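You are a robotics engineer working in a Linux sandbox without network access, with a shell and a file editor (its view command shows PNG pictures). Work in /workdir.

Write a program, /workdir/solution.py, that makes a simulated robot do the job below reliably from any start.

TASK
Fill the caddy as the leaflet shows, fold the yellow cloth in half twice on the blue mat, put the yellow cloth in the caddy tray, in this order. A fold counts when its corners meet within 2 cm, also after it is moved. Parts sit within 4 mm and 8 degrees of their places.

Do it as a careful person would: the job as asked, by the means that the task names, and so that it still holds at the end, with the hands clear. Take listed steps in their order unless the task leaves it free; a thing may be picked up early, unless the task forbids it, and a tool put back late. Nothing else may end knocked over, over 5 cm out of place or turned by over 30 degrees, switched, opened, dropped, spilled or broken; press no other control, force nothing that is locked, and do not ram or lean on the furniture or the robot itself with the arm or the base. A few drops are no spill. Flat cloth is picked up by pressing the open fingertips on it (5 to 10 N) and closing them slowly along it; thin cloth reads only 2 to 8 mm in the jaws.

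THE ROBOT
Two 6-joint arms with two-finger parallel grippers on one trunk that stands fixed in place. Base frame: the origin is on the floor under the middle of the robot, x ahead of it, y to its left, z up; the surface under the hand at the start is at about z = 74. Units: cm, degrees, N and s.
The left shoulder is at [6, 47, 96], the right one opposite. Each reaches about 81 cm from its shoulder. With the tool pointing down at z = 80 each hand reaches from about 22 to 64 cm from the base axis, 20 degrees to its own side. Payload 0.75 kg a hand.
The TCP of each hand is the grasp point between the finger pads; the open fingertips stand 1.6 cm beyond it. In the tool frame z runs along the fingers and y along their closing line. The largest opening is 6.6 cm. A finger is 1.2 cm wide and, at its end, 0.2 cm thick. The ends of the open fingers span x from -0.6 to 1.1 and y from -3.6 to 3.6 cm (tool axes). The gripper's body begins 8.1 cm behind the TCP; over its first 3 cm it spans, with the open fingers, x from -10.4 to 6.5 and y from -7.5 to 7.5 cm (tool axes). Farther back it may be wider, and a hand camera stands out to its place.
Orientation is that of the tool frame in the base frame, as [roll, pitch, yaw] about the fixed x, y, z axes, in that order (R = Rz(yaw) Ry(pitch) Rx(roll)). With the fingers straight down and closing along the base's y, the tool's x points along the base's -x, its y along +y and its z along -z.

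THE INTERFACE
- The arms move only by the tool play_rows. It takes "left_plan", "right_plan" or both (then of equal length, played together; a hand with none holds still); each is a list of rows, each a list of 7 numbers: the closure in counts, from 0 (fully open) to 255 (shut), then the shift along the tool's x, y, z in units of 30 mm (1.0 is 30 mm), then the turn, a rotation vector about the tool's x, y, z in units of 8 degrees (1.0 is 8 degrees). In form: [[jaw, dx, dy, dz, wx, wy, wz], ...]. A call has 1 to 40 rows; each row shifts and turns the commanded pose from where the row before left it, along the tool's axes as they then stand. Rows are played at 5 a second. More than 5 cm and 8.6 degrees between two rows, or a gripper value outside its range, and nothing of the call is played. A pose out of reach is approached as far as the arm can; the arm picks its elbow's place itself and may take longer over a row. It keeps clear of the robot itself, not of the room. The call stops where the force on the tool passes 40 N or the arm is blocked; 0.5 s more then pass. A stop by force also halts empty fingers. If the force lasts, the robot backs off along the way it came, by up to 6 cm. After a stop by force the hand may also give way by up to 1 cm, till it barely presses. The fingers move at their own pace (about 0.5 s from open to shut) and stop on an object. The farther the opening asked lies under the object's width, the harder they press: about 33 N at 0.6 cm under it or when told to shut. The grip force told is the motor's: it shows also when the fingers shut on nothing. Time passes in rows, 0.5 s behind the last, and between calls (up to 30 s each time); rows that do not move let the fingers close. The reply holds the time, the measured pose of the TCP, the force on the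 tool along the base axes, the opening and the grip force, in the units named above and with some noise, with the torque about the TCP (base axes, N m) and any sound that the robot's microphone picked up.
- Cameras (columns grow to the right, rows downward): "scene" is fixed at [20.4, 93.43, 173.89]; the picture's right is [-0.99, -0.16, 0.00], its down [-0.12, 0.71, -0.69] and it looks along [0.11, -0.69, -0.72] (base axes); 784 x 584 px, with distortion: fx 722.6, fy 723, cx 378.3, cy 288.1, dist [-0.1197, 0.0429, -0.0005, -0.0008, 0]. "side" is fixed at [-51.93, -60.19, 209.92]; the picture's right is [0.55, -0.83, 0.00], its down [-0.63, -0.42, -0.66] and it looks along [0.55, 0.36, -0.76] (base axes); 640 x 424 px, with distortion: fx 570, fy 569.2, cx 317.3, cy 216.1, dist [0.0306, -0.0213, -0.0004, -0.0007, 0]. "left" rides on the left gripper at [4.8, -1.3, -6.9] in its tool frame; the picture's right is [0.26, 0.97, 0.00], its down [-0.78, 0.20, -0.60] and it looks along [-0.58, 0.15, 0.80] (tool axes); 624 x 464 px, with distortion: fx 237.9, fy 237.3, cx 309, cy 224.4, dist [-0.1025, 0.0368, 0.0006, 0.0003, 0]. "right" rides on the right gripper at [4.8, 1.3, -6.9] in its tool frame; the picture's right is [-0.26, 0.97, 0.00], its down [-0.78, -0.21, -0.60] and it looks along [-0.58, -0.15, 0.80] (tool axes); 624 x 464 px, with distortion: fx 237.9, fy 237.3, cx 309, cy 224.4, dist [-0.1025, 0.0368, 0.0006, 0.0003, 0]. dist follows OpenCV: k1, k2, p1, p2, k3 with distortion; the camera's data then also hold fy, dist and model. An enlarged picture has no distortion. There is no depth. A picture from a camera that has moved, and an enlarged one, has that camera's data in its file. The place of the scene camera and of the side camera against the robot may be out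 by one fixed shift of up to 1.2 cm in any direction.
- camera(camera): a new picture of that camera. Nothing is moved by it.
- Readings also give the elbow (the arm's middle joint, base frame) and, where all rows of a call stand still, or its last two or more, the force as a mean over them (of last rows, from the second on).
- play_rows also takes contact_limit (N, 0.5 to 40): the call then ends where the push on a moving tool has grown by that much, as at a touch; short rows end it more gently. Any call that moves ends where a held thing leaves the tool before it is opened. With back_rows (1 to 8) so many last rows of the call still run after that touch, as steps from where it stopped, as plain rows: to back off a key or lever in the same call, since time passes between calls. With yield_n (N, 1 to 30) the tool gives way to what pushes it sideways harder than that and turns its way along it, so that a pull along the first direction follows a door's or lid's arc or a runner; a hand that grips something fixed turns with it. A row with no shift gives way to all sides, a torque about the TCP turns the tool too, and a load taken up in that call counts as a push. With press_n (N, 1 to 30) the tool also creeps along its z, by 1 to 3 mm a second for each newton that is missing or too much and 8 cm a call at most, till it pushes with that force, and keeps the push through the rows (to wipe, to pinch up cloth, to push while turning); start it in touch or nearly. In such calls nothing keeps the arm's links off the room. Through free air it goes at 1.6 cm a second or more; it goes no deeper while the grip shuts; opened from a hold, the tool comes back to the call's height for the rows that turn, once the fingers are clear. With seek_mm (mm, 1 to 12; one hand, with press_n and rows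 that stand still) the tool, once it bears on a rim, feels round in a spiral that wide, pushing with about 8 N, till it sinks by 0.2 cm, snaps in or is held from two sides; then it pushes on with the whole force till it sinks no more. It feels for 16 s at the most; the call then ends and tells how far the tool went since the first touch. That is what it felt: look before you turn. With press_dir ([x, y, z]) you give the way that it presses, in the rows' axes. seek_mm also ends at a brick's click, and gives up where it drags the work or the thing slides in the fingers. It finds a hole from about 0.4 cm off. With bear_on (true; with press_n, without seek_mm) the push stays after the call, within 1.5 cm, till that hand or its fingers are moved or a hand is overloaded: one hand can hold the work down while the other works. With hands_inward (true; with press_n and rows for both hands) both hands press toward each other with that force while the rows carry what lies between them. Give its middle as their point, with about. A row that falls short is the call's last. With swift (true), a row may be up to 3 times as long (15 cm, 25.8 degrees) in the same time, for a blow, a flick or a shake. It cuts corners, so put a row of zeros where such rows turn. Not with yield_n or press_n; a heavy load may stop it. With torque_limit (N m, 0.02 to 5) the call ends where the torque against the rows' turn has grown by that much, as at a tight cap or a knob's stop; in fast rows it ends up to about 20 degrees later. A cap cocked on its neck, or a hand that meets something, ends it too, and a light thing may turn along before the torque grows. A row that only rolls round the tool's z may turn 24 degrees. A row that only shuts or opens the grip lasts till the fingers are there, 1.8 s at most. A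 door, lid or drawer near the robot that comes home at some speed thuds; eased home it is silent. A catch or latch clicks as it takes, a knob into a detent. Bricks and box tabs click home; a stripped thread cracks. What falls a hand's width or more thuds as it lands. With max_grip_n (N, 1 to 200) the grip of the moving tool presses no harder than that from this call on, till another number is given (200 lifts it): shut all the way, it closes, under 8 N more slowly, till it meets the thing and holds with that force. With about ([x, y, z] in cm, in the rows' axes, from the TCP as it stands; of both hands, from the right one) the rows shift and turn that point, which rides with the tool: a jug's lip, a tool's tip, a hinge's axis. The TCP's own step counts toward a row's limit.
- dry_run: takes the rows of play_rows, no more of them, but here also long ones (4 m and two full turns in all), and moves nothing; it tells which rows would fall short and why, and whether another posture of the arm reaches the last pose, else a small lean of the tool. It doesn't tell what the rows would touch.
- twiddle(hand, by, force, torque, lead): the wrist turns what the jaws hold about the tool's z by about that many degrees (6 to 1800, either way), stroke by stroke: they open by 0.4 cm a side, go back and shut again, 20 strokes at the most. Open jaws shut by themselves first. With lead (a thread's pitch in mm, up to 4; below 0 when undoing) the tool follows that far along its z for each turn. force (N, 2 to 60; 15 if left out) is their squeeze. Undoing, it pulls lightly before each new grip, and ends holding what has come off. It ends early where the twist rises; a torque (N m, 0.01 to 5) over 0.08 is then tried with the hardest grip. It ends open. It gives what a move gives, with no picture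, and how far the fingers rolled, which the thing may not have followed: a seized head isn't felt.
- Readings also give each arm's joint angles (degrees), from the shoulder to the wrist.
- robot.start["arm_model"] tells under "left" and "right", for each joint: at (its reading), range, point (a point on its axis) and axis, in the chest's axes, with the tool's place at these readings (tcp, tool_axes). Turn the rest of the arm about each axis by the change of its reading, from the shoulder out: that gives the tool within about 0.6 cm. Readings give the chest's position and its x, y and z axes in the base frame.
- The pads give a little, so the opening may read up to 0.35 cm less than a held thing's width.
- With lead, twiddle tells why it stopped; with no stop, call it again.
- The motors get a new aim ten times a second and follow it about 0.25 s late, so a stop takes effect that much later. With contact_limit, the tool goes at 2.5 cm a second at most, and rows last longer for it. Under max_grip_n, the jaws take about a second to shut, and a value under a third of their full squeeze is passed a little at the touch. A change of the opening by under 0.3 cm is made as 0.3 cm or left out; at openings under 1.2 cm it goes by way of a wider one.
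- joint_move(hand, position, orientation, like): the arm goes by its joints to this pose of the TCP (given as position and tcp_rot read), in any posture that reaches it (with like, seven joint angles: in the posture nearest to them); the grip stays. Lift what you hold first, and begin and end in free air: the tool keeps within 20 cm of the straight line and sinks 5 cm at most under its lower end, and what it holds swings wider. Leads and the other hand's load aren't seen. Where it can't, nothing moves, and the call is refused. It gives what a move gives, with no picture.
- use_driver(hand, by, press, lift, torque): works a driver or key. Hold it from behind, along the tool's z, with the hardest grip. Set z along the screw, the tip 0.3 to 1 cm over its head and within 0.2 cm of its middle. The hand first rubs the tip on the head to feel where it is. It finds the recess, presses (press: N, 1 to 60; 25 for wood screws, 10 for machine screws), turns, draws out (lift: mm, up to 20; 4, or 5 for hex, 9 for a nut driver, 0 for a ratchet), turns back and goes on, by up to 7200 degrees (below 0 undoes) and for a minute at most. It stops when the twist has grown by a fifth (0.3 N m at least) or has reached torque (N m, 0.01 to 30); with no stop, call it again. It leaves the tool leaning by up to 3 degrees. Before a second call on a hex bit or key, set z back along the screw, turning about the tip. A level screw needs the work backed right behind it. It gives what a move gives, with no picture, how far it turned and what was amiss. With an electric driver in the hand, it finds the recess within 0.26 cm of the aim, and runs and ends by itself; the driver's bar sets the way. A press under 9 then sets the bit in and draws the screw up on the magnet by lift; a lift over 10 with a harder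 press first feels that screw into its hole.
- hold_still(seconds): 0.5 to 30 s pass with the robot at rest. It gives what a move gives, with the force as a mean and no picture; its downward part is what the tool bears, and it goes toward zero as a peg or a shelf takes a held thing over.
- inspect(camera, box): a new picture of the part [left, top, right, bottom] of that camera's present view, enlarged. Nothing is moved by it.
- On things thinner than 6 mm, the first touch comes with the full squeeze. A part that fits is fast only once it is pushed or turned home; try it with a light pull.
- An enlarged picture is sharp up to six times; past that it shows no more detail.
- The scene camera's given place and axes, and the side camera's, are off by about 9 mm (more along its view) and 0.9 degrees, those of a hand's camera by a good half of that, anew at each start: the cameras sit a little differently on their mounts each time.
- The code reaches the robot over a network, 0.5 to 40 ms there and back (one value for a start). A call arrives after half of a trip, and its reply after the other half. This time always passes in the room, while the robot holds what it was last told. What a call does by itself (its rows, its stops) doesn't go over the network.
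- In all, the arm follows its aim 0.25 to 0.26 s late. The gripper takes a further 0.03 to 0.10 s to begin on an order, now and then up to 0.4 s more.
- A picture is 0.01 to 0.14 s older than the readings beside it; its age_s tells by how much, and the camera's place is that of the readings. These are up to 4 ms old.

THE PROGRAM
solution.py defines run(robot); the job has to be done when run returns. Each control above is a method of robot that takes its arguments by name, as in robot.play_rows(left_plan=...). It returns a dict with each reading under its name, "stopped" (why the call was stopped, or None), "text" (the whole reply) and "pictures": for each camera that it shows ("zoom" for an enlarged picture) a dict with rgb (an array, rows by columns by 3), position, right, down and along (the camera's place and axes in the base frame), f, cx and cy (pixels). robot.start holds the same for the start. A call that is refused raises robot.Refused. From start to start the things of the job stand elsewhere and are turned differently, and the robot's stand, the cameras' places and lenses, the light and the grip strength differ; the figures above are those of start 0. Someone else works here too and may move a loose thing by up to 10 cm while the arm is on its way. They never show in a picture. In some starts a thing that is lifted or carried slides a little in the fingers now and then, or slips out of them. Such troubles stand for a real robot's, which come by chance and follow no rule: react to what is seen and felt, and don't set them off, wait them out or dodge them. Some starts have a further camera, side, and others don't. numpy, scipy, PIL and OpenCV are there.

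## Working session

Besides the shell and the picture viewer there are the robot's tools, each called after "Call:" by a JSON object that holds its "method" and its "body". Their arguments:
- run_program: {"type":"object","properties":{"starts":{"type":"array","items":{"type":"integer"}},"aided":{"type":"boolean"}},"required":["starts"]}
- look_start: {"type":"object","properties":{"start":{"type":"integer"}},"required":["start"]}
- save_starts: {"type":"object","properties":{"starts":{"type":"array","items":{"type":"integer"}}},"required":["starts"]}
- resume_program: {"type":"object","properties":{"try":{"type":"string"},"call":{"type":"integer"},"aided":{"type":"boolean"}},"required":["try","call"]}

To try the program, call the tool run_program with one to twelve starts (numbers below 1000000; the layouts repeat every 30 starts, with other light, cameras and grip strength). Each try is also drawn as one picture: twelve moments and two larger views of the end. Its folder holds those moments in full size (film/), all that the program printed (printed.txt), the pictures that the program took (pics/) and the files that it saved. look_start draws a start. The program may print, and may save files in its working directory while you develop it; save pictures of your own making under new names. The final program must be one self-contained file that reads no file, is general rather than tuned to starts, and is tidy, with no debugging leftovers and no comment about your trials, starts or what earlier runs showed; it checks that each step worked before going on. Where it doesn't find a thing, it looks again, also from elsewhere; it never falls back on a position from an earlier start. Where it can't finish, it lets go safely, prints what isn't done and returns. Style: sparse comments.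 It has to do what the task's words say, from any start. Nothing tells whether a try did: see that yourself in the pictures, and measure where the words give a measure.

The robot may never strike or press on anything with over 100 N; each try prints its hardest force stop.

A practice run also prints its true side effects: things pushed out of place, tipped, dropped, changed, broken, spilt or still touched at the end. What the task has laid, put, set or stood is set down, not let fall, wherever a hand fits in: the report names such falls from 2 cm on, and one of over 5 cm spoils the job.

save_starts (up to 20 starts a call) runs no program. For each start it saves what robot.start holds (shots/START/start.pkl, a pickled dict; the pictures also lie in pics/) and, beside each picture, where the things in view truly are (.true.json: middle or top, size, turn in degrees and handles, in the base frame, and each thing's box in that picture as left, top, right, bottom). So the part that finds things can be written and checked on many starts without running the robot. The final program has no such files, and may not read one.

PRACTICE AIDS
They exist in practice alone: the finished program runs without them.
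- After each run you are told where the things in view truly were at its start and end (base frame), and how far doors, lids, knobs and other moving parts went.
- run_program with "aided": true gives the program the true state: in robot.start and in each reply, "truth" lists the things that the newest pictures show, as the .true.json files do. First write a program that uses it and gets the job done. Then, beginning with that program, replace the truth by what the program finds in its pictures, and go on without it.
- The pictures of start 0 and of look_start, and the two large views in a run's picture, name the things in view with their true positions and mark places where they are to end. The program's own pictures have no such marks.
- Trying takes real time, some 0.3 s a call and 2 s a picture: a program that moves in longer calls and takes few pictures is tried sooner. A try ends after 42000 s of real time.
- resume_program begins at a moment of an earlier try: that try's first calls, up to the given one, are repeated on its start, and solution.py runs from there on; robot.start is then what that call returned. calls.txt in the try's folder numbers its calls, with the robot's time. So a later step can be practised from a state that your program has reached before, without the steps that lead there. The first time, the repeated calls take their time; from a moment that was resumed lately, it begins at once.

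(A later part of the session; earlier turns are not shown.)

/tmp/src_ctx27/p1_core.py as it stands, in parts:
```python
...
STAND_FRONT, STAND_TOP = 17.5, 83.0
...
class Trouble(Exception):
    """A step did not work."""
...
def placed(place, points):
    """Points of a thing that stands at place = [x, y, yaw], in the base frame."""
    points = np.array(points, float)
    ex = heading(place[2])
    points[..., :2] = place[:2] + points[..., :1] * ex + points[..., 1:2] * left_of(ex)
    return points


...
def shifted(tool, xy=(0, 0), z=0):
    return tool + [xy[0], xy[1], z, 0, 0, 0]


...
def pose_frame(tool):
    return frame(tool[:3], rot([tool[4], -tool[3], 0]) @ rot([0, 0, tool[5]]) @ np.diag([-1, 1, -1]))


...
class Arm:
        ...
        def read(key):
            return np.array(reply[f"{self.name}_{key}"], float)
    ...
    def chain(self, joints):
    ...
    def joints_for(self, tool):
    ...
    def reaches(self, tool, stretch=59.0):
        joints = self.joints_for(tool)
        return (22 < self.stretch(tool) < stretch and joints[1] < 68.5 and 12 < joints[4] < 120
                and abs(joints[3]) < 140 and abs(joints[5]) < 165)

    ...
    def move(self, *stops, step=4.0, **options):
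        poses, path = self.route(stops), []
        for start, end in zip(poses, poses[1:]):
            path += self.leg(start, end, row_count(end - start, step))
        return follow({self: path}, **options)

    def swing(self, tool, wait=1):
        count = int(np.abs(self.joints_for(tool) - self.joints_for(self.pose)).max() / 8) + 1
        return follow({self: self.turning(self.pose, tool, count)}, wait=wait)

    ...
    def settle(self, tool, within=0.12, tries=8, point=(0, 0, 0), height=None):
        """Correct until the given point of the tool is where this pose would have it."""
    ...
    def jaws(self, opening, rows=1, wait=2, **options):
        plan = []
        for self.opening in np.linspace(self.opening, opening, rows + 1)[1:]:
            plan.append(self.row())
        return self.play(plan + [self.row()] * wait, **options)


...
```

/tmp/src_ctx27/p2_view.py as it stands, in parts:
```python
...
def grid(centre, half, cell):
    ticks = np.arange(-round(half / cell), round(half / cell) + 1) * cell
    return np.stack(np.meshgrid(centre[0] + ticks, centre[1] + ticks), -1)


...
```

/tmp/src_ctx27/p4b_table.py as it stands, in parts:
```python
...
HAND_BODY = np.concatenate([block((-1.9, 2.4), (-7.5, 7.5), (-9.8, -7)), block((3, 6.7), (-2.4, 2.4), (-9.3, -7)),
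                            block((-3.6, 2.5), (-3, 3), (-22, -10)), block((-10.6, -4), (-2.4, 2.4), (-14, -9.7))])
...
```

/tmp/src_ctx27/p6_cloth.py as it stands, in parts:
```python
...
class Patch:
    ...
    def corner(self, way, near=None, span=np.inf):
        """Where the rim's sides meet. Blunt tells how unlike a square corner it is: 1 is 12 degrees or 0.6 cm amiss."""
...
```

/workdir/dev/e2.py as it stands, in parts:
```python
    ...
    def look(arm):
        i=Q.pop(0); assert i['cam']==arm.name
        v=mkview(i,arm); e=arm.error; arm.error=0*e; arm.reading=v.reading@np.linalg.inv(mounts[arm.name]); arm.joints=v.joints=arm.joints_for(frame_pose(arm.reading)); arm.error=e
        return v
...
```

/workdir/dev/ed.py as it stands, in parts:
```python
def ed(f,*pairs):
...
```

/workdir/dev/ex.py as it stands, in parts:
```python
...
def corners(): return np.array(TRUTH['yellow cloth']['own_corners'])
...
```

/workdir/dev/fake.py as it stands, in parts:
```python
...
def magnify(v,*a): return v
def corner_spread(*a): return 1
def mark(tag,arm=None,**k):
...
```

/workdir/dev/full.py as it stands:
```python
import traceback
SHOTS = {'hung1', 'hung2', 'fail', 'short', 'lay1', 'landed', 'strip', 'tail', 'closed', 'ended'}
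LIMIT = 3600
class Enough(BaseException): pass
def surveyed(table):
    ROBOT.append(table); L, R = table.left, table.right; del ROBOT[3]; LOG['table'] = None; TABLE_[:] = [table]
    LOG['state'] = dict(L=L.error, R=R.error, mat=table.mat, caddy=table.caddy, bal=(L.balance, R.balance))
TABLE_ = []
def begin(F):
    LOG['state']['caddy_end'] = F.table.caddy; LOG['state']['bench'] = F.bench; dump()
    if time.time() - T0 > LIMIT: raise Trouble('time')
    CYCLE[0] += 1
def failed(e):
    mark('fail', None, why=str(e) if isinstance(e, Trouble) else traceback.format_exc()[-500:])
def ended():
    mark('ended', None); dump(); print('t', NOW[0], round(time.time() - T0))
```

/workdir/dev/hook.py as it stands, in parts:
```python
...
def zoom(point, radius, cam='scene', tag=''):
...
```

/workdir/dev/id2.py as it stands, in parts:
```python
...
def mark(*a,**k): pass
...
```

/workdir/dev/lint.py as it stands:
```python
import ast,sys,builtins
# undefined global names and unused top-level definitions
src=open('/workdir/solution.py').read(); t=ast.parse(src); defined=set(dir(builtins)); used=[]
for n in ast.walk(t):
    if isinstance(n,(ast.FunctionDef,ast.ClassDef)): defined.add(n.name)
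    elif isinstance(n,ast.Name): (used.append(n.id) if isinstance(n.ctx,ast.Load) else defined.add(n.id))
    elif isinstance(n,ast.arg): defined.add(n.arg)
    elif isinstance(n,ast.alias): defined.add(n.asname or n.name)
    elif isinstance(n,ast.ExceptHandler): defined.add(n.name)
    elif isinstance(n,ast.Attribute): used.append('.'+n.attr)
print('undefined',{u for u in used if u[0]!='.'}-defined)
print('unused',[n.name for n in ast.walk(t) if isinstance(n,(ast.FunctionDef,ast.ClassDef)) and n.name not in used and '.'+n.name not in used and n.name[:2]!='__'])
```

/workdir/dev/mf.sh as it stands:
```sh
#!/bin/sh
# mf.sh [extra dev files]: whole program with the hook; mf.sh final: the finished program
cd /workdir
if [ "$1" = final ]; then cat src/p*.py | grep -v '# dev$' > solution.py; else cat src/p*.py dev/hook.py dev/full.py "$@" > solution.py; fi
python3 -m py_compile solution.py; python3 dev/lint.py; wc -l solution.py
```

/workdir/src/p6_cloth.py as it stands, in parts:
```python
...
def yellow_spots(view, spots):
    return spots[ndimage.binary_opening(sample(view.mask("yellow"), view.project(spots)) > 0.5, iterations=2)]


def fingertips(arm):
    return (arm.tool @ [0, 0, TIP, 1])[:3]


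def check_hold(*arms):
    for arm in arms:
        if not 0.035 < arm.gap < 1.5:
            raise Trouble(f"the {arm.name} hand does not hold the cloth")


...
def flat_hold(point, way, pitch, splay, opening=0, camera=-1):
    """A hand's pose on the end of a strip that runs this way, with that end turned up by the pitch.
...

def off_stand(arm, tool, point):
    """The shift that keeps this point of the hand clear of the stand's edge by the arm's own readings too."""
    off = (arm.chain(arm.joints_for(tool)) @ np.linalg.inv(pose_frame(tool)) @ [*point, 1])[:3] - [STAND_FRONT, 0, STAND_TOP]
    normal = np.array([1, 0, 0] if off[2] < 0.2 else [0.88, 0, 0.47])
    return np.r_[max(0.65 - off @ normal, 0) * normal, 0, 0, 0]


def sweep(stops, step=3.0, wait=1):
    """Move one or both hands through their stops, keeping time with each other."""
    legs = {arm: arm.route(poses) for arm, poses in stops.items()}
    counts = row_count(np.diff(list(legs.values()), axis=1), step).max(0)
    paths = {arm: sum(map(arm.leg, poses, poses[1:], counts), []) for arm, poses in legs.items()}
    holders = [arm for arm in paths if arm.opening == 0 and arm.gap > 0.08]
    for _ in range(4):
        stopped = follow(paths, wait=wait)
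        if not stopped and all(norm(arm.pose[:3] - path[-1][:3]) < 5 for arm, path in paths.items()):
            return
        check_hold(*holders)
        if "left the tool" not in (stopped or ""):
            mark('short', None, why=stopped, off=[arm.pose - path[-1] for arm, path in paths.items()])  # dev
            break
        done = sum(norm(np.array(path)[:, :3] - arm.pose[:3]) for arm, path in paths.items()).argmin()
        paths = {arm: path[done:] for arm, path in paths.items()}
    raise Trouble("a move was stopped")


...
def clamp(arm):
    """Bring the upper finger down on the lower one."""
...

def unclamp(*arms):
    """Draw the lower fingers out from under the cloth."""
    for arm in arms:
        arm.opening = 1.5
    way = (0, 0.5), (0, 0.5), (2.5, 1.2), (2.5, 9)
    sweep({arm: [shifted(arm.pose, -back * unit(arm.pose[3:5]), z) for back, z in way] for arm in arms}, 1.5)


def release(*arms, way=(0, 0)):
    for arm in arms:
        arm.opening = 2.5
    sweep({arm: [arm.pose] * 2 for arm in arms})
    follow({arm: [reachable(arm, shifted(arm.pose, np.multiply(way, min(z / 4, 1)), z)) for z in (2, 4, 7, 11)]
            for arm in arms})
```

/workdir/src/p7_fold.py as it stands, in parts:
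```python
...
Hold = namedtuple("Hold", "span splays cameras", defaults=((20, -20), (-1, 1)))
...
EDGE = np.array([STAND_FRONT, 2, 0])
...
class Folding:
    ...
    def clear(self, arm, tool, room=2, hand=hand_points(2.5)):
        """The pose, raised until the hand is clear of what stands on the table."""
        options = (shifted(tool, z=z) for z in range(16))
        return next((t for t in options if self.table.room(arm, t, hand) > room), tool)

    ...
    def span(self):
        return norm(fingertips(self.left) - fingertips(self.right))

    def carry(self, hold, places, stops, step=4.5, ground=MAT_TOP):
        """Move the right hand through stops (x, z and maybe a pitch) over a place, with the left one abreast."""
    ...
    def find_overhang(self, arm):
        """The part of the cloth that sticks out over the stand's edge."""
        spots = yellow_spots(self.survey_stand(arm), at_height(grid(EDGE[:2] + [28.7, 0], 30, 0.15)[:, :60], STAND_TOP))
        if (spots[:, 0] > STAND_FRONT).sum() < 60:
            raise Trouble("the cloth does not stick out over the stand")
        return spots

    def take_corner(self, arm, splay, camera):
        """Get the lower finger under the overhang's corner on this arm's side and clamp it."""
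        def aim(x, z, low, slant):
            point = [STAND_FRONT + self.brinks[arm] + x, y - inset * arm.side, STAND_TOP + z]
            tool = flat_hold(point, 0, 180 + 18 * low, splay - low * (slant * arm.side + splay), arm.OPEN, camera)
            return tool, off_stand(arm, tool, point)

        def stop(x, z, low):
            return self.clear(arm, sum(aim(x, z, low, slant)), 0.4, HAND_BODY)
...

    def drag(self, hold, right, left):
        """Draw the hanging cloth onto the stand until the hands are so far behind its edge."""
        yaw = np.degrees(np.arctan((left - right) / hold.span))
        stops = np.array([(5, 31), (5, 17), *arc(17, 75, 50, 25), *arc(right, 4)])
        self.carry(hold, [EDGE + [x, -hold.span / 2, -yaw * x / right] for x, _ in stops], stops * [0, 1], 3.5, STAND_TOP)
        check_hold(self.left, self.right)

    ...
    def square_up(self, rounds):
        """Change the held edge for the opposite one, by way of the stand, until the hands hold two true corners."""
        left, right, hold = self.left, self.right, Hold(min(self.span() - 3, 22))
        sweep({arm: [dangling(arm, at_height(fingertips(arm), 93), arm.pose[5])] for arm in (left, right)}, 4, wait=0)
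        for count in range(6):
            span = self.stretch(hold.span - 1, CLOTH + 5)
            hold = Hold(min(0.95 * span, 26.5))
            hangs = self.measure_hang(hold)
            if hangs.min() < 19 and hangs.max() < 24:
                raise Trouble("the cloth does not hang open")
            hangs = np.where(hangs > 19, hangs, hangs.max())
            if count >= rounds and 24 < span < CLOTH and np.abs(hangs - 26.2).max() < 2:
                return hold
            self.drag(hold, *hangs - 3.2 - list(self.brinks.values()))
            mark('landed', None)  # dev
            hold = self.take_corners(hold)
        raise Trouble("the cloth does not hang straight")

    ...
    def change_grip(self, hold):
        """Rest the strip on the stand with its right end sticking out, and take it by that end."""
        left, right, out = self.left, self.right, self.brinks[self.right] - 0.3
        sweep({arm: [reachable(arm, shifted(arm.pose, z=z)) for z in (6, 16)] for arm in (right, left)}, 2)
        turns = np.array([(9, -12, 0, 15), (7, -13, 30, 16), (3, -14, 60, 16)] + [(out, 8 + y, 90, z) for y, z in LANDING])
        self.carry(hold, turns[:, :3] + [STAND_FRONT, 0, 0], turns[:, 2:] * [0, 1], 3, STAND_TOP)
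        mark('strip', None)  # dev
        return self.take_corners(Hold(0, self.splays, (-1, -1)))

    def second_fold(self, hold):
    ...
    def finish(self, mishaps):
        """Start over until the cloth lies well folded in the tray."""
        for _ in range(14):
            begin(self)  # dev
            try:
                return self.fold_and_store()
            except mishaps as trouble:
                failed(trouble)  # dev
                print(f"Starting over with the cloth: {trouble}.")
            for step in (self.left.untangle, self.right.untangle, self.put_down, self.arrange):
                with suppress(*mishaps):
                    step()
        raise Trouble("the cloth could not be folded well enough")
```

View /workdir/view/a.png

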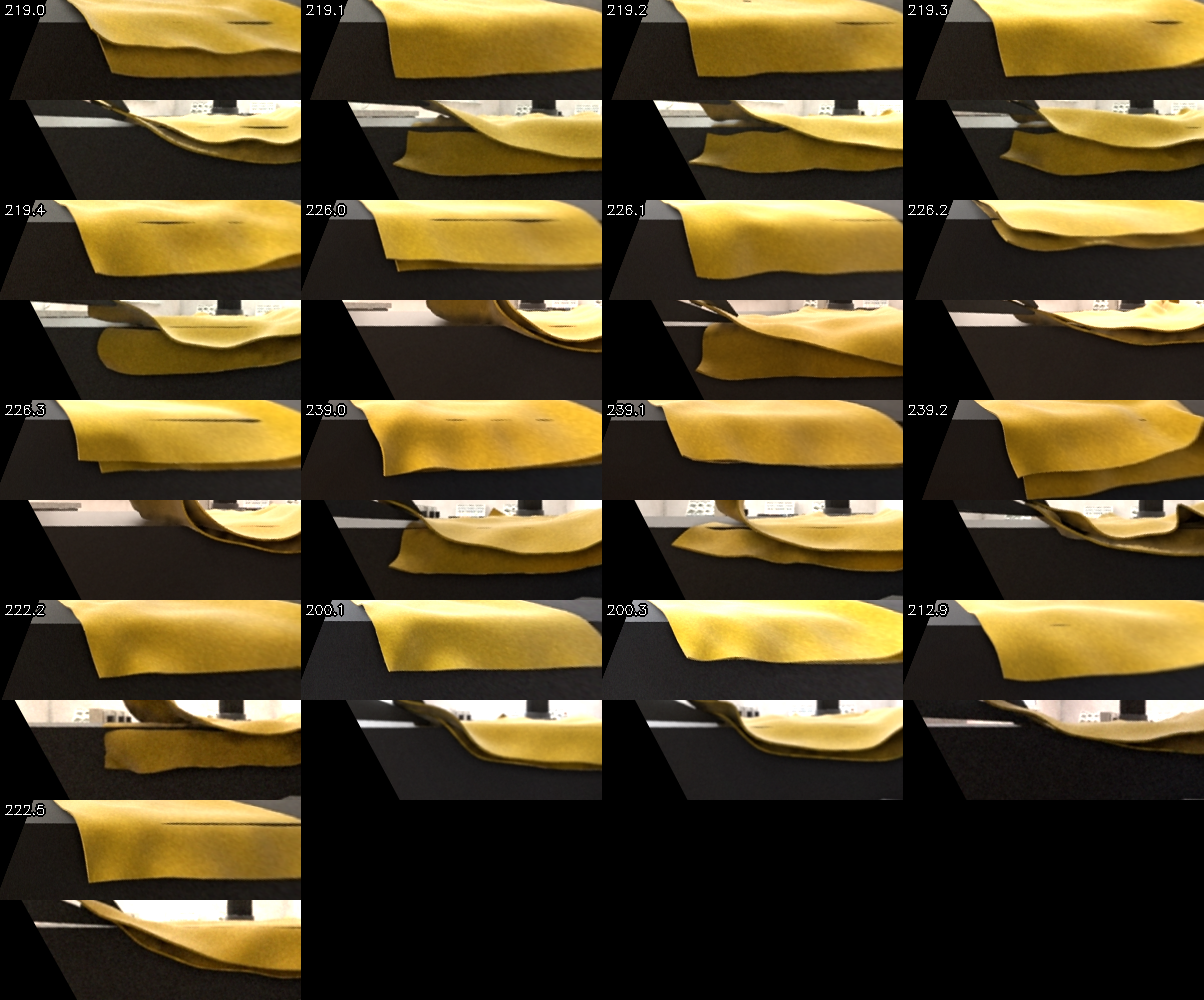

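```bash
cd /workdir; cat > /tmp/edit2.py <<'EOF'
exec(open('/workdir/dev/ed.py').read())
ed('src/p6_cloth.py',
('def off_stand(arm, tool, point):','def sweep('),
'''def off_stand(arm, tool, point):
    """How much farther out this point of the hand must be to keep clear of the stand by the arm's own readings too."""
    x, _, z, _ = arm.chain(arm.joints_for(tool)) @ np.linalg.inv(pose_frame(tool)) @ [*point, 1]
    room = 0.65 ** 2 - max(z - STAND_TOP, 0) ** 2
    return max(STAND_FRONT + np.sqrt(room) - x, 0) if room > 0 else 0


''')
ed('src/p7_fold.py',
('    def take_corner(self, arm, splay, camera):','    def drag(self'),
'''    def clearance(self, arm):
        """How far from the stand's front this arm's fingertip has to stay."""
        point = placed(EDGE, [self.brinks[arm], 10 * arm.side, STAND_TOP - 2])
        return off_stand(arm, flat_hold(point, 0, 198, -15 * arm.side, arm.OPEN, arm.side), point)

    def take_corner(self, arm, splay, camera, lead=0):
        """Get the lower finger under the overhang, so far from its corner on this arm's side, and clamp that corner.

        Gives the view of the overhang from the front.
        """
        def aim(x, z, low, slant, aside=0):
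            point = [STAND_FRONT + self.brinks[arm] + x, y - (inset + aside) * arm.side, STAND_TOP + z]
            tool = flat_hold(point, 0, 180 + 18 * low, splay - low * (slant * arm.side + splay), arm.OPEN, camera)
            return tool, (off_stand(arm, tool, point), 0)

        def stop(x, z, low, aside=0):
            return self.clear(arm, shifted(*aim(x, z, low, slant, aside)), 0.4, HAND_BODY)

        for inset, gap in (2.4, 0.6), (1.7, 0.3), (3.2, 0.4):
            spots = self.find_overhang(arm)
            y = np.percentile(spots[:, 1], 50 + 49.7 * arm.side)
            out = min(spots[np.abs(spots[:, 1] - y) < 4, 0].max() - STAND_FRONT, 3.5)
            slants = [slant for slant in (range(-20, 31, 5) if camera == arm.side and not lead else [30])
                      if arm.reaches(aim(5, -4, 1, slant, lead)[0], 60)]
            if not slants:
                raise Trouble(f"the {arm.name} hand does not reach the overhang")
            slant = min(slants, key=lambda s: aim(gap, -3, 1, s)[1][0] + abs(s - 15) / 120)
            arm.swing(stop(7, 8, 0.5), wait=0)
            with suppress(Trouble):
                sweep({arm: [stop(7, -2, 1)]})
                view, front = look(arm), grid((y - 3 * arm.side, STAND_TOP - 4), 4.5, 0.15)
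                droop = STAND_TOP - yellow_spots(view, np.insert(front, 0, STAND_FRONT + out, -1))[:, 2].min(initial=STAND_TOP)
                under, tip = -np.clip(droop + 1.2, 4, 6.3), max(np.hypot(out - self.brinks[arm], droop) - 3, 0.5)
                lift = next((z for z in np.arange(0, 1.6, 0.25) if aim(tip, 0.55 + z, 0, slant)[1][0] < 0.2), 0)
                mark('end', None, y=y, out=out, droop=droop, slant=slant, shift=aim(gap, -3, 1, slant)[1][0], lift=lift, lead=lead, tip=tip)  # dev
                sweep({arm: [stop(5, under, 1, lead), stop(gap, under, 1, lead)]}, 2, wait=0)
                if lead:
                    over = [stop(1.6, 0.6 + lift, 1, lead), stop(tip, 1 + lift, 1, lead), stop(tip, 1 + lift, 1)]
                else:
                    over = [stop(1.6 - lift / 4, 0.6 + lift, 0.8), stop(1.6 - lift / 2, 0.8 + lift, 0)]
                sweep({arm: [stop(gap + 0.4, -2, 1, lead), stop(1.6, -0.3, 1, lead), *over, stop(tip, 1 + lift, 0)]}, 0.8)
                arm.settle(stop(tip - 0.2, 1 + lift, 0), 0.25, 2, height=0.4)
                arm.move(stop(tip, 0.55 + lift, 0))
                clamp(arm)
                mark('shut', None, gap=10 * arm.gap, hand=arm.name)  # dev
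                check_hold(arm)
                return view
            back_out(arm)
        raise Trouble(f"the {arm.name} hand does not get hold of a corner")

    def take_corners(self, hold, arms):
        """One hand after the other changes over to the overhang's corners. Gives the last one's view of it."""
        grips = dict(zip((self.right, self.left), zip(hold.splays, hold.cameras)))
        for arm in arms:
            check_hold(*arms)
            release(arm)
            view = self.take_corner(arm, *grips[arm])
        return view

    def lift_off(self, hold):
        hold = hold._replace(span=self.span())
        self.carry(hold, [STAND_FRONT, fingertips(self.right)[1], 0],
                   [(1, 3.5, 170), (1, 10, 145), (8, 12, 135), (14, 17, 125), (14, 25, 100)], 3, STAND_TOP)
        mark('up', self.left)  # dev
        return hold

''',
'''            hold = self.take_corners(hold)
''','''            self.take_corners(hold, sorted((right, left), key=lambda arm: max(self.clearance(arm), 1.1)))
            hold = self.lift_off(hold)
''',
'''        return self.take_corners(Hold(0, self.splays, (-1, -1)))
''','''        hold = Hold(0, self.splays, (-1, -1))
        view = self.take_corners(hold, (right, left))
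        below = grid((fingertips(right)[1] - 0.3, STAND_TOP - 1.5), 0.7, 0.1)
        missed = yellow_spots(view, np.insert(below, 0, STAND_FRONT + self.brinks[left] + 0.8, -1))
        mark('layers', None, missed=len(missed))  # dev
        if len(missed) > 25:
            sweep({arm: [shifted(arm.pose, (1, 0), 0.5)] for arm in (right, left)})
            back_out(right)
            self.take_corner(right, self.splays[0], -1, 4.5)
            zoom(fingertips(right), 9, tag='retaken')  # dev
        return self.lift_off(hold)
''')
ed('src/p6_cloth.py','def unclamp(*arms):','''def back_out(arm):
    arm.jaws(arm.OPEN)
    arm.move(shifted(arm.pose, (6, 0)), shifted(arm.pose, (6, 0), 12))


def unclamp(*arms):''')
EOF
python3 /tmp/edit2.py; dev/mf.sh; for s in 208 212 222 205; do echo "== $s"; sed 's/Starting over with the cloth: //' runs/146_start$s/printed.txt | tr '\n' '|' | cut -c1-900; echo; done
```

```text
undefined set()
unused ['run', 'shot', 'Enough']
2364 solution.py
== 208
the right hand does not get hold of a corner.|its corners do not meet.|the second fold is not even.|its corners do not meet.|the cloth does not lie flat.|a hand does not get hold of the cloth.|the second fold is not even.|the left hand does not get hold of a corner.|the cloth does not hang open.|a hand does not get hold of the cloth.|a hand does not get hold of the cloth.|its corners do not meet.|the left hand does not get hold of a corner.|a hand does not get hold of the cloth.|Not done: folding the cloth and putting it in the tray (the cloth could not be folded well enough).|

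== 212
its corners do not meet.|the left hand does not hold the cloth.|the second fold is not even.|the right hand does not hold the cloth.|its corners do not meet.|its corners do not meet.|the strip's free end does not lie flat.|the strip's free end does not lie flat.|its corners do not meet.|the second fold is not even.|the second fold is not even.|its corners do not meet.|the right hand does not get hold of a corner.|its corners do not meet.|Not done: folding the cloth and putting it in the tray (the cloth could not be folded well enough).|

== 222
the second fold is not even.|the right hand does not get hold of a corner.|its corners do not meet.|the second fold is not even.|the cloth does not hang open.|the cloth does not lie flat.|a hand does not get hold of the cloth.|its corners do not meet.|the second fold is not even.|a hand does not get hold of the cloth.|the right hand does not get hold of a corner.|its corners do not meet.|Done: the caddy is filled and the folded cloth lies in its tray.|

== 205
the second fold is not even.|the second fold is not even.|its corners do not meet.|the strip's free end does not lie flat.|the strip's free end does not lie flat.|its corners do not meet.|its corners do not meet.|the left hand does not get hold of a corner.|Done: the caddy is filled and the folded cloth lies in its tray.|
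```

```bash
cd /workdir; sed -i 's/^LIMIT = .*/LIMIT = 2500/' dev/full.py; grep -q 'raise Enough' dev/full.py || echo "    raise Enough('development build')" >> dev/full.py; sed -i 's/class Enough(BaseException)/class Enough(Exception)/' dev/full.py
grep -q ridged_share dev/fake.py || sed -i 's/^def corner_spread(\*a): return 1/def corner_spread(*a): return 1\ndef ridged_share(*a): return 0\ndef zoom(*a,**k): pass/' dev/fake.py
dev/mf.sh; (timeout 100 python3 dev/fake.py 9 16 29 > /tmp/f1 2>&1 &  timeout 100 python3 dev/fake.py 12 2 28 > /tmp/f2 2>&1; wait); cat /tmp/f1 /tmp/f2
```

```text
undefined set()
unused ['run', 'shot']
2365 solution.py
9 28,8,-9/-2 28,8,-12/-2 >35,14,241(-25,-14) square:Rhigh-1.9 
16 32,3,-9/-2 33,6,-21/-2 >40,10,242(-25,-14) 
29 28,8,0/7 28,9,-10/-3 >30,12,258(-25,-12) square:Rhigh-1.9 
12 31,7,-3/2 35,7,-10/-2 >46,13,222(-26,-9) 
2 27,4,-3/-2 29,8,-20/-3 >31,12,245(-25,-14) square:Rhigh-1.9 
28 shift7.0 33,9,-15/6 38,9,-11/3 >49,14,214(-26,-11) 
```

Call:
{"method": "run_program", "body": {"starts": [219,226,239,222,212,208,205,215,200,203,210,217], "aided": true}}

```text
start 219: the program crashed; ended at 1584 s after 933 calls; force stops 0; side effects: none; picture: runs/148_start219/film.png
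truly, at the start (base frame, cm): air duster middle [24.9, -11.7, 79.9], turned -30.0 degrees; putty pot middle [37.7, -28.2, 76.8], turned -150.0 degrees; screen spray middle [25.3, -19.0, 79.3], turned 174.0 degrees; swab tube middle [27.1, -1.4, 78.0], turned 94.0 degrees; keyboard brush middle [20.4, -18.9, 77.8], turned 150.0 degrees; yellow cloth middle [53.4, 17.8, 76.1], its own corners [[43.5, 21.0, 75.0], [48.2, 17.5, 74.3], [55.8, 6.9, 74.3], [60.3, 29.4, 74.3]], 29% lying open; blue mat top [46.0, 22.9, 74.2], turned -98.0 degrees; caddy tray top [43.0, -12.0, 74.4], turned -98.0 degrees; caddy middle [46.0, -12.5, 75.5], turned -98.0 degrees
truly, at the end (base frame, cm): air duster middle [57.0, -6.7, 80.3], turned 54.0 degrees; putty pot middle [56.0, -12.0, 77.2], turned -118.0 degrees; screen spray middle [55.2, -16.6, 79.7], turned -140.0 degrees; swab tube middle [54.4, -20.9, 78.4], turned 106.0 degrees; keyboard brush middle [53.6, -24.6, 78.2], turned 17.0 degrees; yellow cloth middle [40.5, 17.7, 75.1], its own corners [[26.4, 10.8, 74.3], [44.2, 13.5, 74.3], [29.2, 24.9, 76.9], [45.7, 32.7, 74.4]], 48% lying open; blue mat top [46.0, 22.9, 74.2], turned -98.0 degrees; caddy tray top [42.2, -12.6, 74.4], turned -101.0 degrees; fan carton middle [45.3, 56.8, 75.2], turned -91.0 degrees; blue staff t-shirt middle [33.6, -72.0, 76.4], its own corners (two of the hem, then the upper outer ends) [[33.6, -49.0, 74.2], [39.2, -67.3, 74.1], [39.5, -87.7, 74.1], [42.5, -57.4, 74.8]], the middle of its top edge [40.9, -86.9, 74.2], 25% lying open; white spares box right front ear middle [41.9, 66.1, 74.1], turned to -0.0 degrees (shut 90.0, open 0.0); paste carton middle [57.2, 55.6, 75.1], turned -14.0 degrees; white spares box right side middle [51.6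, 64.7, 74.1], turned to 0.0 degrees (shut 90.0, open 0.0)
truly, parts that move: white spares box right front ear turns from 90 (shut) to 0 (open) degrees: -0 at the start, -0 to -0 on the way, -0 at the end; white spares box right side turns from 90 (shut) to 0 (open) degrees: 0 at the start, 0 to 0 on the way, 0 at the end; white spares box right lid wing turns from 90 (shut) to 0 (open) degrees: 0 at the start, 0 to 0 on the way, 0 at the end; white spares box inner wall turns from 90 (shut) to 0 (open) degrees: 0 at the start, 0 to 0 on the way, 0 at the end; white spares box wall top turns from 90 (shut) to 0 (open) degrees: -0 at the start, -0 to -0 on the way, -0 at the end; white spares box front wall turns from 90 (shut) to 0 (open) degrees: -0 at the start, -0 to -0 on the way, -0 at the end; white spares box right back ear turns from 90 (shut) to 0 (open) degrees: 0 at the start, 0 to 0 on the way, 0 at the end
Starting over with the cloth: the right hand does not get hold of a corner.
Starting over with the cloth: the right hand does not get hold of a corner.
Not done: folding the cloth and putting it in the tray (time).
t 1583.9 3611
Traceback (most recent call last):
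  File "solution.py", line 2295, in run
    ended()  # dev
    ~~~~~^^
  File "solution.py", line 2365, in ended
    raise Enough('development build')
<run_path>.Enough: development build

start 226: the program crashed; ended at 1293 s after 779 calls; force stops 0; side effects: none; picture: runs/148_start226/film.png
truly, at the start (base frame, cm): air duster middle [34.7, -5.8, 79.9], turned -115.0 degrees; putty pot middle [30.1, -14.2, 76.8], turned -37.0 degrees; screen spray middle [31.3, -31.3, 79.3], turned 94.0 degrees; swab tube middle [27.0, -2.7, 78.0], turned -136.0 degrees; keyboard brush middle [29.8, -24.7, 77.8], turned 47.0 degrees; yellow cloth middle [53.8, 13.6, 76.4], its own corners [[44.4, 10.9, 75.3], [49.2, 10.5, 74.3], [61.7, 7.8, 74.5], [48.8, 23.4, 77.7]], 25% lying open; blue mat top [51.0, 18.7, 74.2], turned -97.0 degrees; caddy tray top [48.6, -16.3, 74.4], turned -97.0 degrees; caddy middle [51.6, -16.7, 75.5], turned -97.0 degrees
truly, at the end (base frame, cm): air duster middle [62.3, -10.9, 80.3], turned -138.0 degrees; putty pot middle [61.5, -16.3, 77.2], turned -48.0 degrees; screen spray middle [60.7, -21.1, 79.7], turned 96.0 degrees; swab tube middle [59.9, -25.3, 78.4], turned -121.0 degrees; keyboard brush middle [59.3, -29.0, 78.2], turned 81.0 degrees; yellow cloth middle [44.1, 15.7, 74.9], its own corners [[50.4, -3.4, 75.7], [31.4, 18.3, 74.3], [54.2, 31.0, 74.7], [30.9, 14.4, 74.9]], 47% lying open; blue mat top [51.0, 18.7, 74.2], turned -97.0 degrees; caddy tray top [47.7, -17.4, 74.4], turned -99.0 degrees; fan carton middle [49.8, 52.6, 75.2], turned -90.0 degrees; white spares box right front ear middle [46.2, 61.8, 74.1], turned to -0.0 degrees (shut 90.0, open 0.0); blue staff t-shirt middle [40.2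, -76.4, 76.4], its own corners (two of the hem, then the upper outer ends) [[39.8, -53.4, 74.2], [45.6, -71.6, 74.1], [46.3, -92.0, 74.1], [48.8, -61.7, 74.8]], the middle of its top edge [47.7, -91.2, 74.2], 25% lying open; white spares box right side middle [55.9, 60.6, 74.1], turned to 0.0 degrees (shut 90.0, open 0.0); white spares box inner wall middle [43.1, 74.6, 74.1], turned to 0.0 degrees (shut 90.0, open 0.0); white spares box wall top middle [45.5, 74.3, 74.1], turned to -0.0 degrees (shut 90.0, open 0.0); paste carton middle [61.7, 51.6, 75.1], turned -13.0 degrees; white spares box front wall middle [48.0, 74.0, 74.1], turned to -0.0 degrees (shut 90.0, open 0.0)
truly, parts that move: white spares box right front ear turns from 90 (shut) to 0 (open) degrees: -0 at the start, -0 to -0 on the way, -0 at the end; white spares box right side turns from 90 (shut) to 0 (open) degrees: 0 at the start, 0 to 0 on the way, 0 at the end; white spares box right back ear turns from 90 (shut) to 0 (open) degrees: 0 at the start, 0 to 0 on the way, 0 at the end; white spares box right lid wing turns from 90 (shut) to 0 (open) degrees: 0 at the start, 0 to 0 on the way, 0 at the end; white spares box inner wall turns from 90 (shut) to 0 (open) degrees: 0 at the start, 0 to 0 on the way, 0 at the end; white spares box wall top turns from 90 (shut) to 0 (open) degrees: -0 at the start, -0 to -0 on the way, -0 at the end; white spares box front wall turns from 90 (shut) to 0 (open) degrees: -0 at the start, -0 to -0 on the way, -0 at the end
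Starting over with the cloth: the right hand does not get hold of a corner.
Starting over with the cloth: the right hand does not get hold of a corner.
Starting over with the cloth: the right hand does not get hold of a corner.
Not done: folding the cloth and putting it in the tray (time).
t 1292.6 3038
Traceback (most recent call last):
  File "solution.py", line 2295, in run
    ended()  # dev
    ~~~~~^^
  File "solution.py", line 2365, in ended
    raise Enough('development build')
<run_path>.Enough: development build

start 239: the program crashed; ended at 1290 s after 777 calls; force stops 0; side effects: none; picture: runs/148_start239/film.png
truly, at the start (base frame, cm): air duster middle [28.9, -9.0, 79.9], turned -76.0 degrees; putty pot middle [31.5, -18.4, 76.8], turned 123.0 degrees; screen spray middle [34.2, -28.0, 79.3], turned -165.0 degrees; swab tube middle [24.1, -13.1, 78.0], turned -136.0 degrees; keyboard brush middle [42.9, -28.9, 77.8], turned -133.0 degrees; yellow cloth middle [41.2, 26.8, 76.4], its own corners [[31.8, 26.5, 74.4], [37.7, 25.1, 74.3], [49.1, 18.6, 74.3], [37.8, 37.9, 74.3]], 20% lying open; blue mat top [35.2, 23.2, 74.2], turned -77.0 degrees; caddy tray top [45.3, -10.4, 74.4], turned -77.0 degrees; caddy middle [48.2, -9.7, 75.5], turned -77.0 degrees; leaflet middle [73.4, 13.4, 87.3], turned -68.0 degrees
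truly, at the end (base frame, cm): air duster middle [55.9, 0.0, 80.3], turned -33.0 degrees; putty pot middle [57.1, -5.3, 77.2], turned 163.0 degrees; screen spray middle [58.1, -10.0, 79.7], turned -135.0 degrees; swab tube middle [58.9, -14.2, 78.4], turned 143.0 degrees; keyboard brush middle [59.6, -17.9, 78.2], turned -79.0 degrees; yellow cloth middle [37.5, 21.7, 75.1], its own corners [[36.5, 16.9, 74.4], [30.9, 25.7, 76.1], [42.2, 37.8, 74.9], [26.7, 13.3, 74.3]], 42% lying open; blue mat top [35.2, 23.2, 74.2], turned -77.0 degrees; caddy tray top [44.5, -11.2, 74.4], turned -78.0 degrees; fan carton middle [22.0, 54.5, 75.2], turned -70.0 degrees; paste carton middle [33.6, 57.7, 75.1], turned 7.0 degrees; white spares box right side middle [25.0, 64.1, 74.1], turned to 0.0 degrees (shut 90.0, open 0.0); white spares box right back ear middle [34.2, 66.3, 74.1], turned to 0.0 degrees (shut 90.0, open 0.0); white spares box right front ear middle [15.5, 61.8, 74.1], turned to -0.0 degrees (shut 90.0, open 0.0); white spares box right lid wing middle [43.2, 69.5, 74.1], turned to 0.0 degrees (shut 90.0, open 0.0); white spares box middle [22.1, 76.1, 74.1], turned -77.0 degrees; white spares box back wall middle [31.5, 78.3, 74.1], turned to -0.0 degrees (shut 90.0, open 0.0)
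truly, parts that move: white spares box right side turns from 90 (shut) to 0 (open) degrees: 0 at the start, 0 to 0 on the way, 0 at the end; white spares box right back ear turns from 90 (shut) to 0 (open) degrees: 0 at the start, 0 to 0 on the way, 0 at the end; white spares box front wall turns from 90 (shut) to 0 (open) degrees: -0 at the start, -0 to -0 on the way, -0 at the end; white spares box right lid wing turns from 90 (shut) to 0 (open) degrees: 0 at the start, 0 to 0 on the way, 0 at the end; white spares box back wall turns from 90 (shut) to 0 (open) degrees: -0 at the start, -0 to -0 on the way, -0 at the end; white spares box right front ear turns from 90 (shut) to 0 (open) degrees: -0 at the start, -0 to -0 on the way, -0 at the end
Starting over with the cloth: the right hand does not get hold of a corner.
Starting over with the cloth: the right hand does not get hold of a corner.
Starting over with the cloth: the right hand does not get hold of a corner.
Starting over with the cloth: the right hand does not get hold of a corner.
Not done: folding the cloth and putting it in the tray (time).
t 1290.4 3163
Traceback (most recent call last):
  File "solution.py", line 2295, in run
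    ended()  # dev
    ~~~~~^^
  File "solution.py", line 2365, in ended
    raise Enough('development build')
<run_path>.Enough: development build

start 222: the program crashed; ended at 2217 s after 1227 calls; force stops 0; side effects: none; picture: runs/148_start222/film.png
truly, at the start (base frame, cm): air duster middle [40.7, -8.3, 79.9], turned -96.0 degrees; putty pot middle [39.6, -19.7, 76.8], turned -145.0 degrees; screen spray middle [46.5, -19.8, 79.3], turned -94.0 degrees; swab tube middle [37.3, -2.0, 78.0], turned -70.0 degrees; keyboard brush middle [49.3, -29.1, 77.8], turned 115.0 degrees; yellow cloth middle [55.2, 19.9, 76.4], its own corners [[45.2, 19.6, 75.2], [50.9, 16.1, 74.3], [63.8, 16.0, 74.4], [54.2, 28.5, 74.3]], 22% lying open; blue mat top [48.9, 23.2, 74.2], turned -77.0 degrees; caddy tray top [58.9, -10.4, 74.4], turned -77.0 degrees; caddy middle [61.8, -9.8, 75.5], turned -77.0 degrees
truly, at the end (base frame, cm): air duster middle [67.5, -7.0, 80.3], turned -100.0 degrees; putty pot middle [69.0, -12.2, 77.2], turned -157.0 degrees; screen spray middle [70.2, -16.8, 79.7], turned -86.0 degrees; swab tube middle [71.4, -20.9, 78.4], turned -117.0 degrees; keyboard brush middle [72.3, -24.6, 78.2], turned 150.0 degrees; yellow cloth middle [55.9, -21.6, 75.2], its own corners [[52.0, -12.0, 74.8], [51.8, -13.2, 74.5], [52.9, -12.8, 74.6], [51.4, -13.1, 75.4]], 25% lying open; blue mat top [48.9, 23.2, 74.2], turned -77.0 degrees; caddy tray top [56.9, -18.8, 74.4], turned -75.0 degrees; fan carton middle [35.9, 54.5, 75.2], turned -70.0 degrees; white spares box right front ear middle [29.4, 61.9, 74.1], turned to -0.0 degrees (shut 90.0, open 0.0); white spares box right side middle [38.9, 64.2, 74.1], turned to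 0.0 degrees (shut 90.0, open 0.0); paste carton middle [47.5, 57.8, 75.1], turned 7.0 degrees; white spares box inner wall middle [22.0, 72.8, 74.1], turned to 0.0 degrees (shut 90.0, open 0.0); white spares box wall top middle [24.4, 73.4, 74.1], turned to -0.0 degrees (shut 90.0, open 0.0); white spares box front wall middle [26.8, 74.0, 74.1], turned to -0.0 degrees (shut 90.0, open 0.0); white spares box middle [36.1, 76.2, 74.1], turned -77.0 degrees
truly, parts that move: white spares box right front ear turns from 90 (shut) to 0 (open) degrees: -0 at the start, -0 to -0 on the way, -0 at the end; white spares box right side turns from 90 (shut) to 0 (open) degrees: 0 at the start, 0 to 0 on the way, 0 at the end; white spares box right back ear turns from 90 (shut) to 0 (open) degrees: 0 at the start, 0 to 0 on the way, 0 at the end; white spares box wall top turns from 90 (shut) to 0 (open) degrees: -0 at the start, -0 to -0 on the way, -0 at the end; white spares box inner wall turns from 90 (shut) to 0 (open) degrees: 0 at the start, 0 to 0 on the way, 0 at the end; white spares box front wall turns from 90 (shut) to 0 (open) degrees: -0 at the start, -0 to -0 on the way, -0 at the end; white spares box back wall turns from 90 (shut) to 0 (open) degrees: -0 at the start, -0 to -0 on the way, -0 at the end; white spares box right lid wing turns from 90 (shut) to 0 (open) degrees: 0 at the start, 0 to 0 on the way, 0 at the end
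Starting over with the cloth: the second fold is not even.
Starting over with the cloth: the cloth does not lie folded in the tray.
Not done: folding the cloth and putting it in the tray (time).
t 2217.4 4719
Traceback (most recent call last):
  File "solution.py", line 2295, in run
    ended()  # dev
    ~~~~~^^
  File "solution.py", line 2365, in ended
    raise Enough('development build')
<run_path>.Enough: development build

start 212: the program crashed; ended at 895 s after 557 calls; force stops 0; side effects: none; picture: runs/148_start212/film.png
truly, at the start (base frame, cm): air duster middle [24.9, -6.6, 79.9], turned -151.0 degrees; putty pot middle [33.7, -29.9, 76.8], turned 14.0 degrees; screen spray middle [24.2, -28.8, 79.3], turned -54.0 degrees; swab tube middle [25.6, -13.4, 78.0], turned -177.0 degrees; keyboard brush middle [22.2, -20.0, 77.8], turned 65.0 degrees; yellow cloth middle [39.4, 22.4, 76.4], its own corners [[30.4, 20.7, 75.2], [36.0, 21.0, 74.3], [47.5, 15.2, 74.3], [33.4, 29.0, 74.3]], 21% lying open; blue mat top [41.6, 21.3, 74.2], turned -94.0 degrees; caddy tray top [40.9, -13.8, 74.4], turned -94.0 degrees; caddy middle [43.9, -14.0, 75.5], turned -94.0 degrees
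truly, at the end (base frame, cm): air duster middle [54.9, -7.4, 80.3], turned 154.0 degrees; putty pot middle [54.3, -12.7, 77.2], turned 58.0 degrees; screen spray middle [54.0, -17.6, 79.7], turned -27.0 degrees; swab tube middle [53.6, -21.9, 78.4], turned -149.0 degrees; keyboard brush middle [53.2, -25.6, 78.2], turned -17.0 degrees; yellow cloth middle [40.9, -16.0, 75.1], its own corners [[38.6, -5.8, 74.5], [38.2, -6.7, 74.9], [39.6, -6.7, 74.5], [40.1, -6.9, 74.7]], 26% lying open; blue mat top [41.6, 21.3, 74.2], turned -94.0 degrees; caddy tray top [40.7, -14.7, 74.4], turned -96.0 degrees; fan carton middle [38.7, 55.1, 75.2], turned -87.0 degrees; white spares box right front ear middle [34.7, 64.2, 74.1], turned to -0.0 degrees (shut 90.0, open 0.0); paste carton middle [50.7, 54.7, 75.1], turned -10.0 degrees; white spares box right side middle [44.5, 63.4, 74.1], turned to 0.0 degrees (shut 90.0, open 0.0); blue staff t-shirt middle [35.5, -74.2, 76.4], its own corners (two of the hem, then the upper outer ends) [[33.9, -51.2, 74.2], [40.7, -69.1, 74.1], [42.3, -89.4, 74.1], [43.4, -59.1, 74.8]], the middle of its top edge [43.7, -88.6, 74.2], 25% lying open; white spares box inner wall middle [31.0, 76.8, 74.1], turned to 0.0 degrees (shut 90.0, open 0.0); white spares box wall top middle [33.4, 76.6, 74.1], turned to -0.0 degrees (shut 90.0, open 0.0); white spares box right back ear middle [54.0, 62.7, 74.1], turned to 0.0 degrees (shut 90.0, open 0.0)
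truly, parts that move: white spares box right front ear turns from 90 (shut) to 0 (open) degrees: -0 at the start, -0 to -0 on the way, -0 at the end; white spares box right side turns from 90 (shut) to 0 (open) degrees: 0 at the start, 0 to 0 on the way, 0 at the end; white spares box right lid wing turns from 90 (shut) to 0 (open) degrees: 0 at the start, 0 to 0 on the way, 0 at the end; white spares box right back ear turns from 90 (shut) to 0 (open) degrees: 0 at the start, 0 to 0 on the way, 0 at the end; white spares box inner wall turns from 90 (shut) to 0 (open) degrees: 0 at the start, 0 to 0 on the way, 0 at the end; white spares box wall top turns from 90 (shut) to 0 (open) degrees: -0 at the start, -0 to -0 on the way, -0 at the end; white spares box front wall turns from 90 (shut) to 0 (open) degrees: -0 at the start, -0 to -0 on the way, -0 at the end
Done: the caddy is filled and the folded cloth lies in its tray.
t 894.5 1746
Traceback (most recent call last):
  File "solution.py", line 2295, in run
    ended()  # dev
    ~~~~~^^
  File "solution.py", line 2365, in ended
    raise Enough('development build')
<run_path>.Enough: development build

start 208: the program crashed; ended at 243 s after 163 calls; force stops 0; side effects: kit putty on the floor; picture: runs/148_start208/film.png
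truly, at the start (base frame, cm): air duster middle [40.6, 4.7, 79.9], turned 163.0 degrees; putty pot middle [31.5, -13.9, 76.8], turned 180.0 degrees; screen spray middle [37.8, -17.7, 79.3], turned 122.0 degrees; swab tube middle [35.3, 0.0, 78.0], turned -108.0 degrees; keyboard brush middle [40.1, -6.1, 77.8], turned -96.0 degrees; yellow cloth middle [61.1, 35.5, 76.1], its own corners [[50.3, 36.9, 75.3], [54.7, 33.1, 74.3], [67.8, 27.2, 74.3], [67.8, 46.5, 77.9]], 28% lying open; blue mat top [59.4, 29.1, 74.2], turned -101.0 degrees; caddy tray top [54.7, -5.7, 74.4], turned -101.0 degrees; caddy middle [57.6, -6.2, 75.5], turned -101.0 degrees
truly, at the end (base frame, cm): air duster middle [65.2, -2.5, 80.3], turned 155.0 degrees; putty pot middle [36.9, 13.2, 1.9], turned 71.0 degrees; screen spray middle [36.2, -18.0, 79.3], turned 115.0 degrees; swab tube middle [33.8, -0.1, 78.1], turned -102.0 degrees; keyboard brush middle [36.2, -0.8, 75.1], turned -8.0 degrees; yellow cloth middle [61.1, 35.5, 76.1], its own corners [[50.3, 36.9, 75.3], [54.7, 33.1, 74.3], [67.8, 27.2, 74.3], [67.8, 46.5, 77.9]], 28% lying open; blue mat top [59.4, 29.1, 74.2], turned -101.0 degrees; caddy tray top [50.3, -8.6, 74.4], turned -100.0 degrees; blue staff t-shirt middle [42.4, -65.1, 76.4], its own corners (two of the hem, then the upper outer ends) [[43.5, -42.1, 74.2], [48.1, -60.6, 74.1], [47.4, -81.0, 74.1], [52.0, -51.0, 74.8]], the middle of its top edge [48.9, -80.3, 74.2], 25% lying open
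truly, parts that move: white spares box right front ear turns from 90 (shut) to 0 (open) degrees: -0 at the start, -0 to -0 on the way, -0 at the end; white spares box right side turns from 90 (shut) to 0 (open) degrees: 0 at the start, 0 to 0 on the way, 0 at the end; white spares box right back ear turns from 90 (shut) to 0 (open) degrees: 0 at the start, 0 to 0 on the way, 0 at the end; white spares box right lid wing turns from 90 (shut) to 0 (open) degrees: 0 at the start, 0 to 0 on the way, 0 at the end; white spares box inner wall turns from 90 (shut) to 0 (open) degrees: 0 at the start, 0 to 0 on the way, 0 at the end; white spares box front wall turns from 90 (shut) to 0 (open) degrees: -0 at the start, -0 to -0 on the way, -0 at the end
Not done: filling the caddy; folding the cloth and putting it in the tray (the putty pot was not found).
t 243.4 293
Traceback (most recent call last):
  File "solution.py", line 2295, in run
    ended()  # dev
    ~~~~~^^
  File "solution.py", line 2365, in ended
    raise Enough('development build')
<run_path>.Enough: development build

start 205: the program crashed; ended at 1864 s after 1050 calls; force stops 0; side effects: none; picture: runs/148_start205/film.png
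truly, at the start (base frame, cm): air duster middle [30.6, -3.7, 79.9], turned -101.0 degrees; putty pot middle [28.4, -20.5, 76.8], turned 137.0 degrees; screen spray middle [32.1, -10.4, 79.3], turned 51.0 degrees; swab tube middle [29.6, 2.0, 78.0], turned 95.0 degrees; keyboard brush middle [26.2, -9.1, 77.8], turned -59.0 degrees; yellow cloth middle [54.9, 25.1, 76.1], its own corners [[43.8, 27.1, 75.4], [48.0, 23.1, 74.3], [58.9, 15.5, 74.3], [61.8, 37.8, 74.4]], 30% lying open; blue mat top [50.3, 23.5, 74.2], turned -98.0 degrees; caddy tray top [47.4, -11.4, 74.4], turned -98.0 degrees; caddy middle [50.3, -11.8, 75.5], turned -98.0 degrees
truly, at the end (base frame, cm): air duster middle [61.0, -6.3, 80.3], turned -156.0 degrees; putty pot middle [60.2, -11.5, 77.2], turned 99.0 degrees; screen spray middle [59.3, -16.2, 79.7], turned 106.0 degrees; swab tube middle [58.5, -20.5, 78.4], turned 107.0 degrees; keyboard brush middle [57.8, -24.3, 78.2], turned -109.0 degrees; yellow cloth middle [46.7, -12.9, 75.1], its own corners [[45.8, -2.4, 74.9], [45.6, -2.8, 75.3], [45.4, -3.7, 74.5], [46.0, -3.7, 74.8]], 25% lying open; blue mat top [50.3, 23.5, 74.2], turned -98.0 degrees; caddy tray top [46.3, -12.3, 74.4], turned -100.0 degrees; fan carton middle [49.6, 57.5, 75.2], turned -91.0 degrees; blue staff t-shirt middle [38.1, -71.4, 76.4], its own corners (two of the hem, then the upper outer ends) [[38.0, -48.4, 74.2], [43.6, -66.6, 74.1], [43.9, -87.0, 74.1], [46.9, -56.8, 74.8]], the middle of its top edge [45.4, -86.2, 74.2], 25% lying open; white spares box right front ear middle [46.2, 66.7, 74.1], turned to -0.0 degrees (shut 90.0, open 0.0); white spares box right side middle [55.9, 65.3, 74.1], turned to 0.0 degrees (shut 90.0, open 0.0)
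truly, parts that move: white spares box right front ear turns from 90 (shut) to 0 (open) degrees: -0 at the start, -0 to -0 on the way, -0 at the end; white spares box right side turns from 90 (shut) to 0 (open) degrees: 0 at the start, 0 to 0 on the way, 0 at the end; white spares box right back ear turns from 90 (shut) to 0 (open) degrees: 0 at the start, 0 to 0 on the way, 0 at the end; white spares box right lid wing turns from 90 (shut) to 0 (open) degrees: 0 at the start, 0 to 0 on the way, 0 at the end; white spares box inner wall turns from 90 (shut) to 0 (open) degrees: 0 at the start, 0 to 0 on the way, 0 at the end; white spares box wall top turns from 90 (shut) to 0 (open) degrees: -0 at the start, -0 to -0 on the way, -0 at the end; white spares box front wall turns from 90 (shut) to 0 (open) degrees: -0 at the start, -0 to -0 on the way, -0 at the end; white spares box back wall turns from 90 (shut) to 0 (open) degrees: -0 at the start, -0 to -0 on the way, -0 at the end
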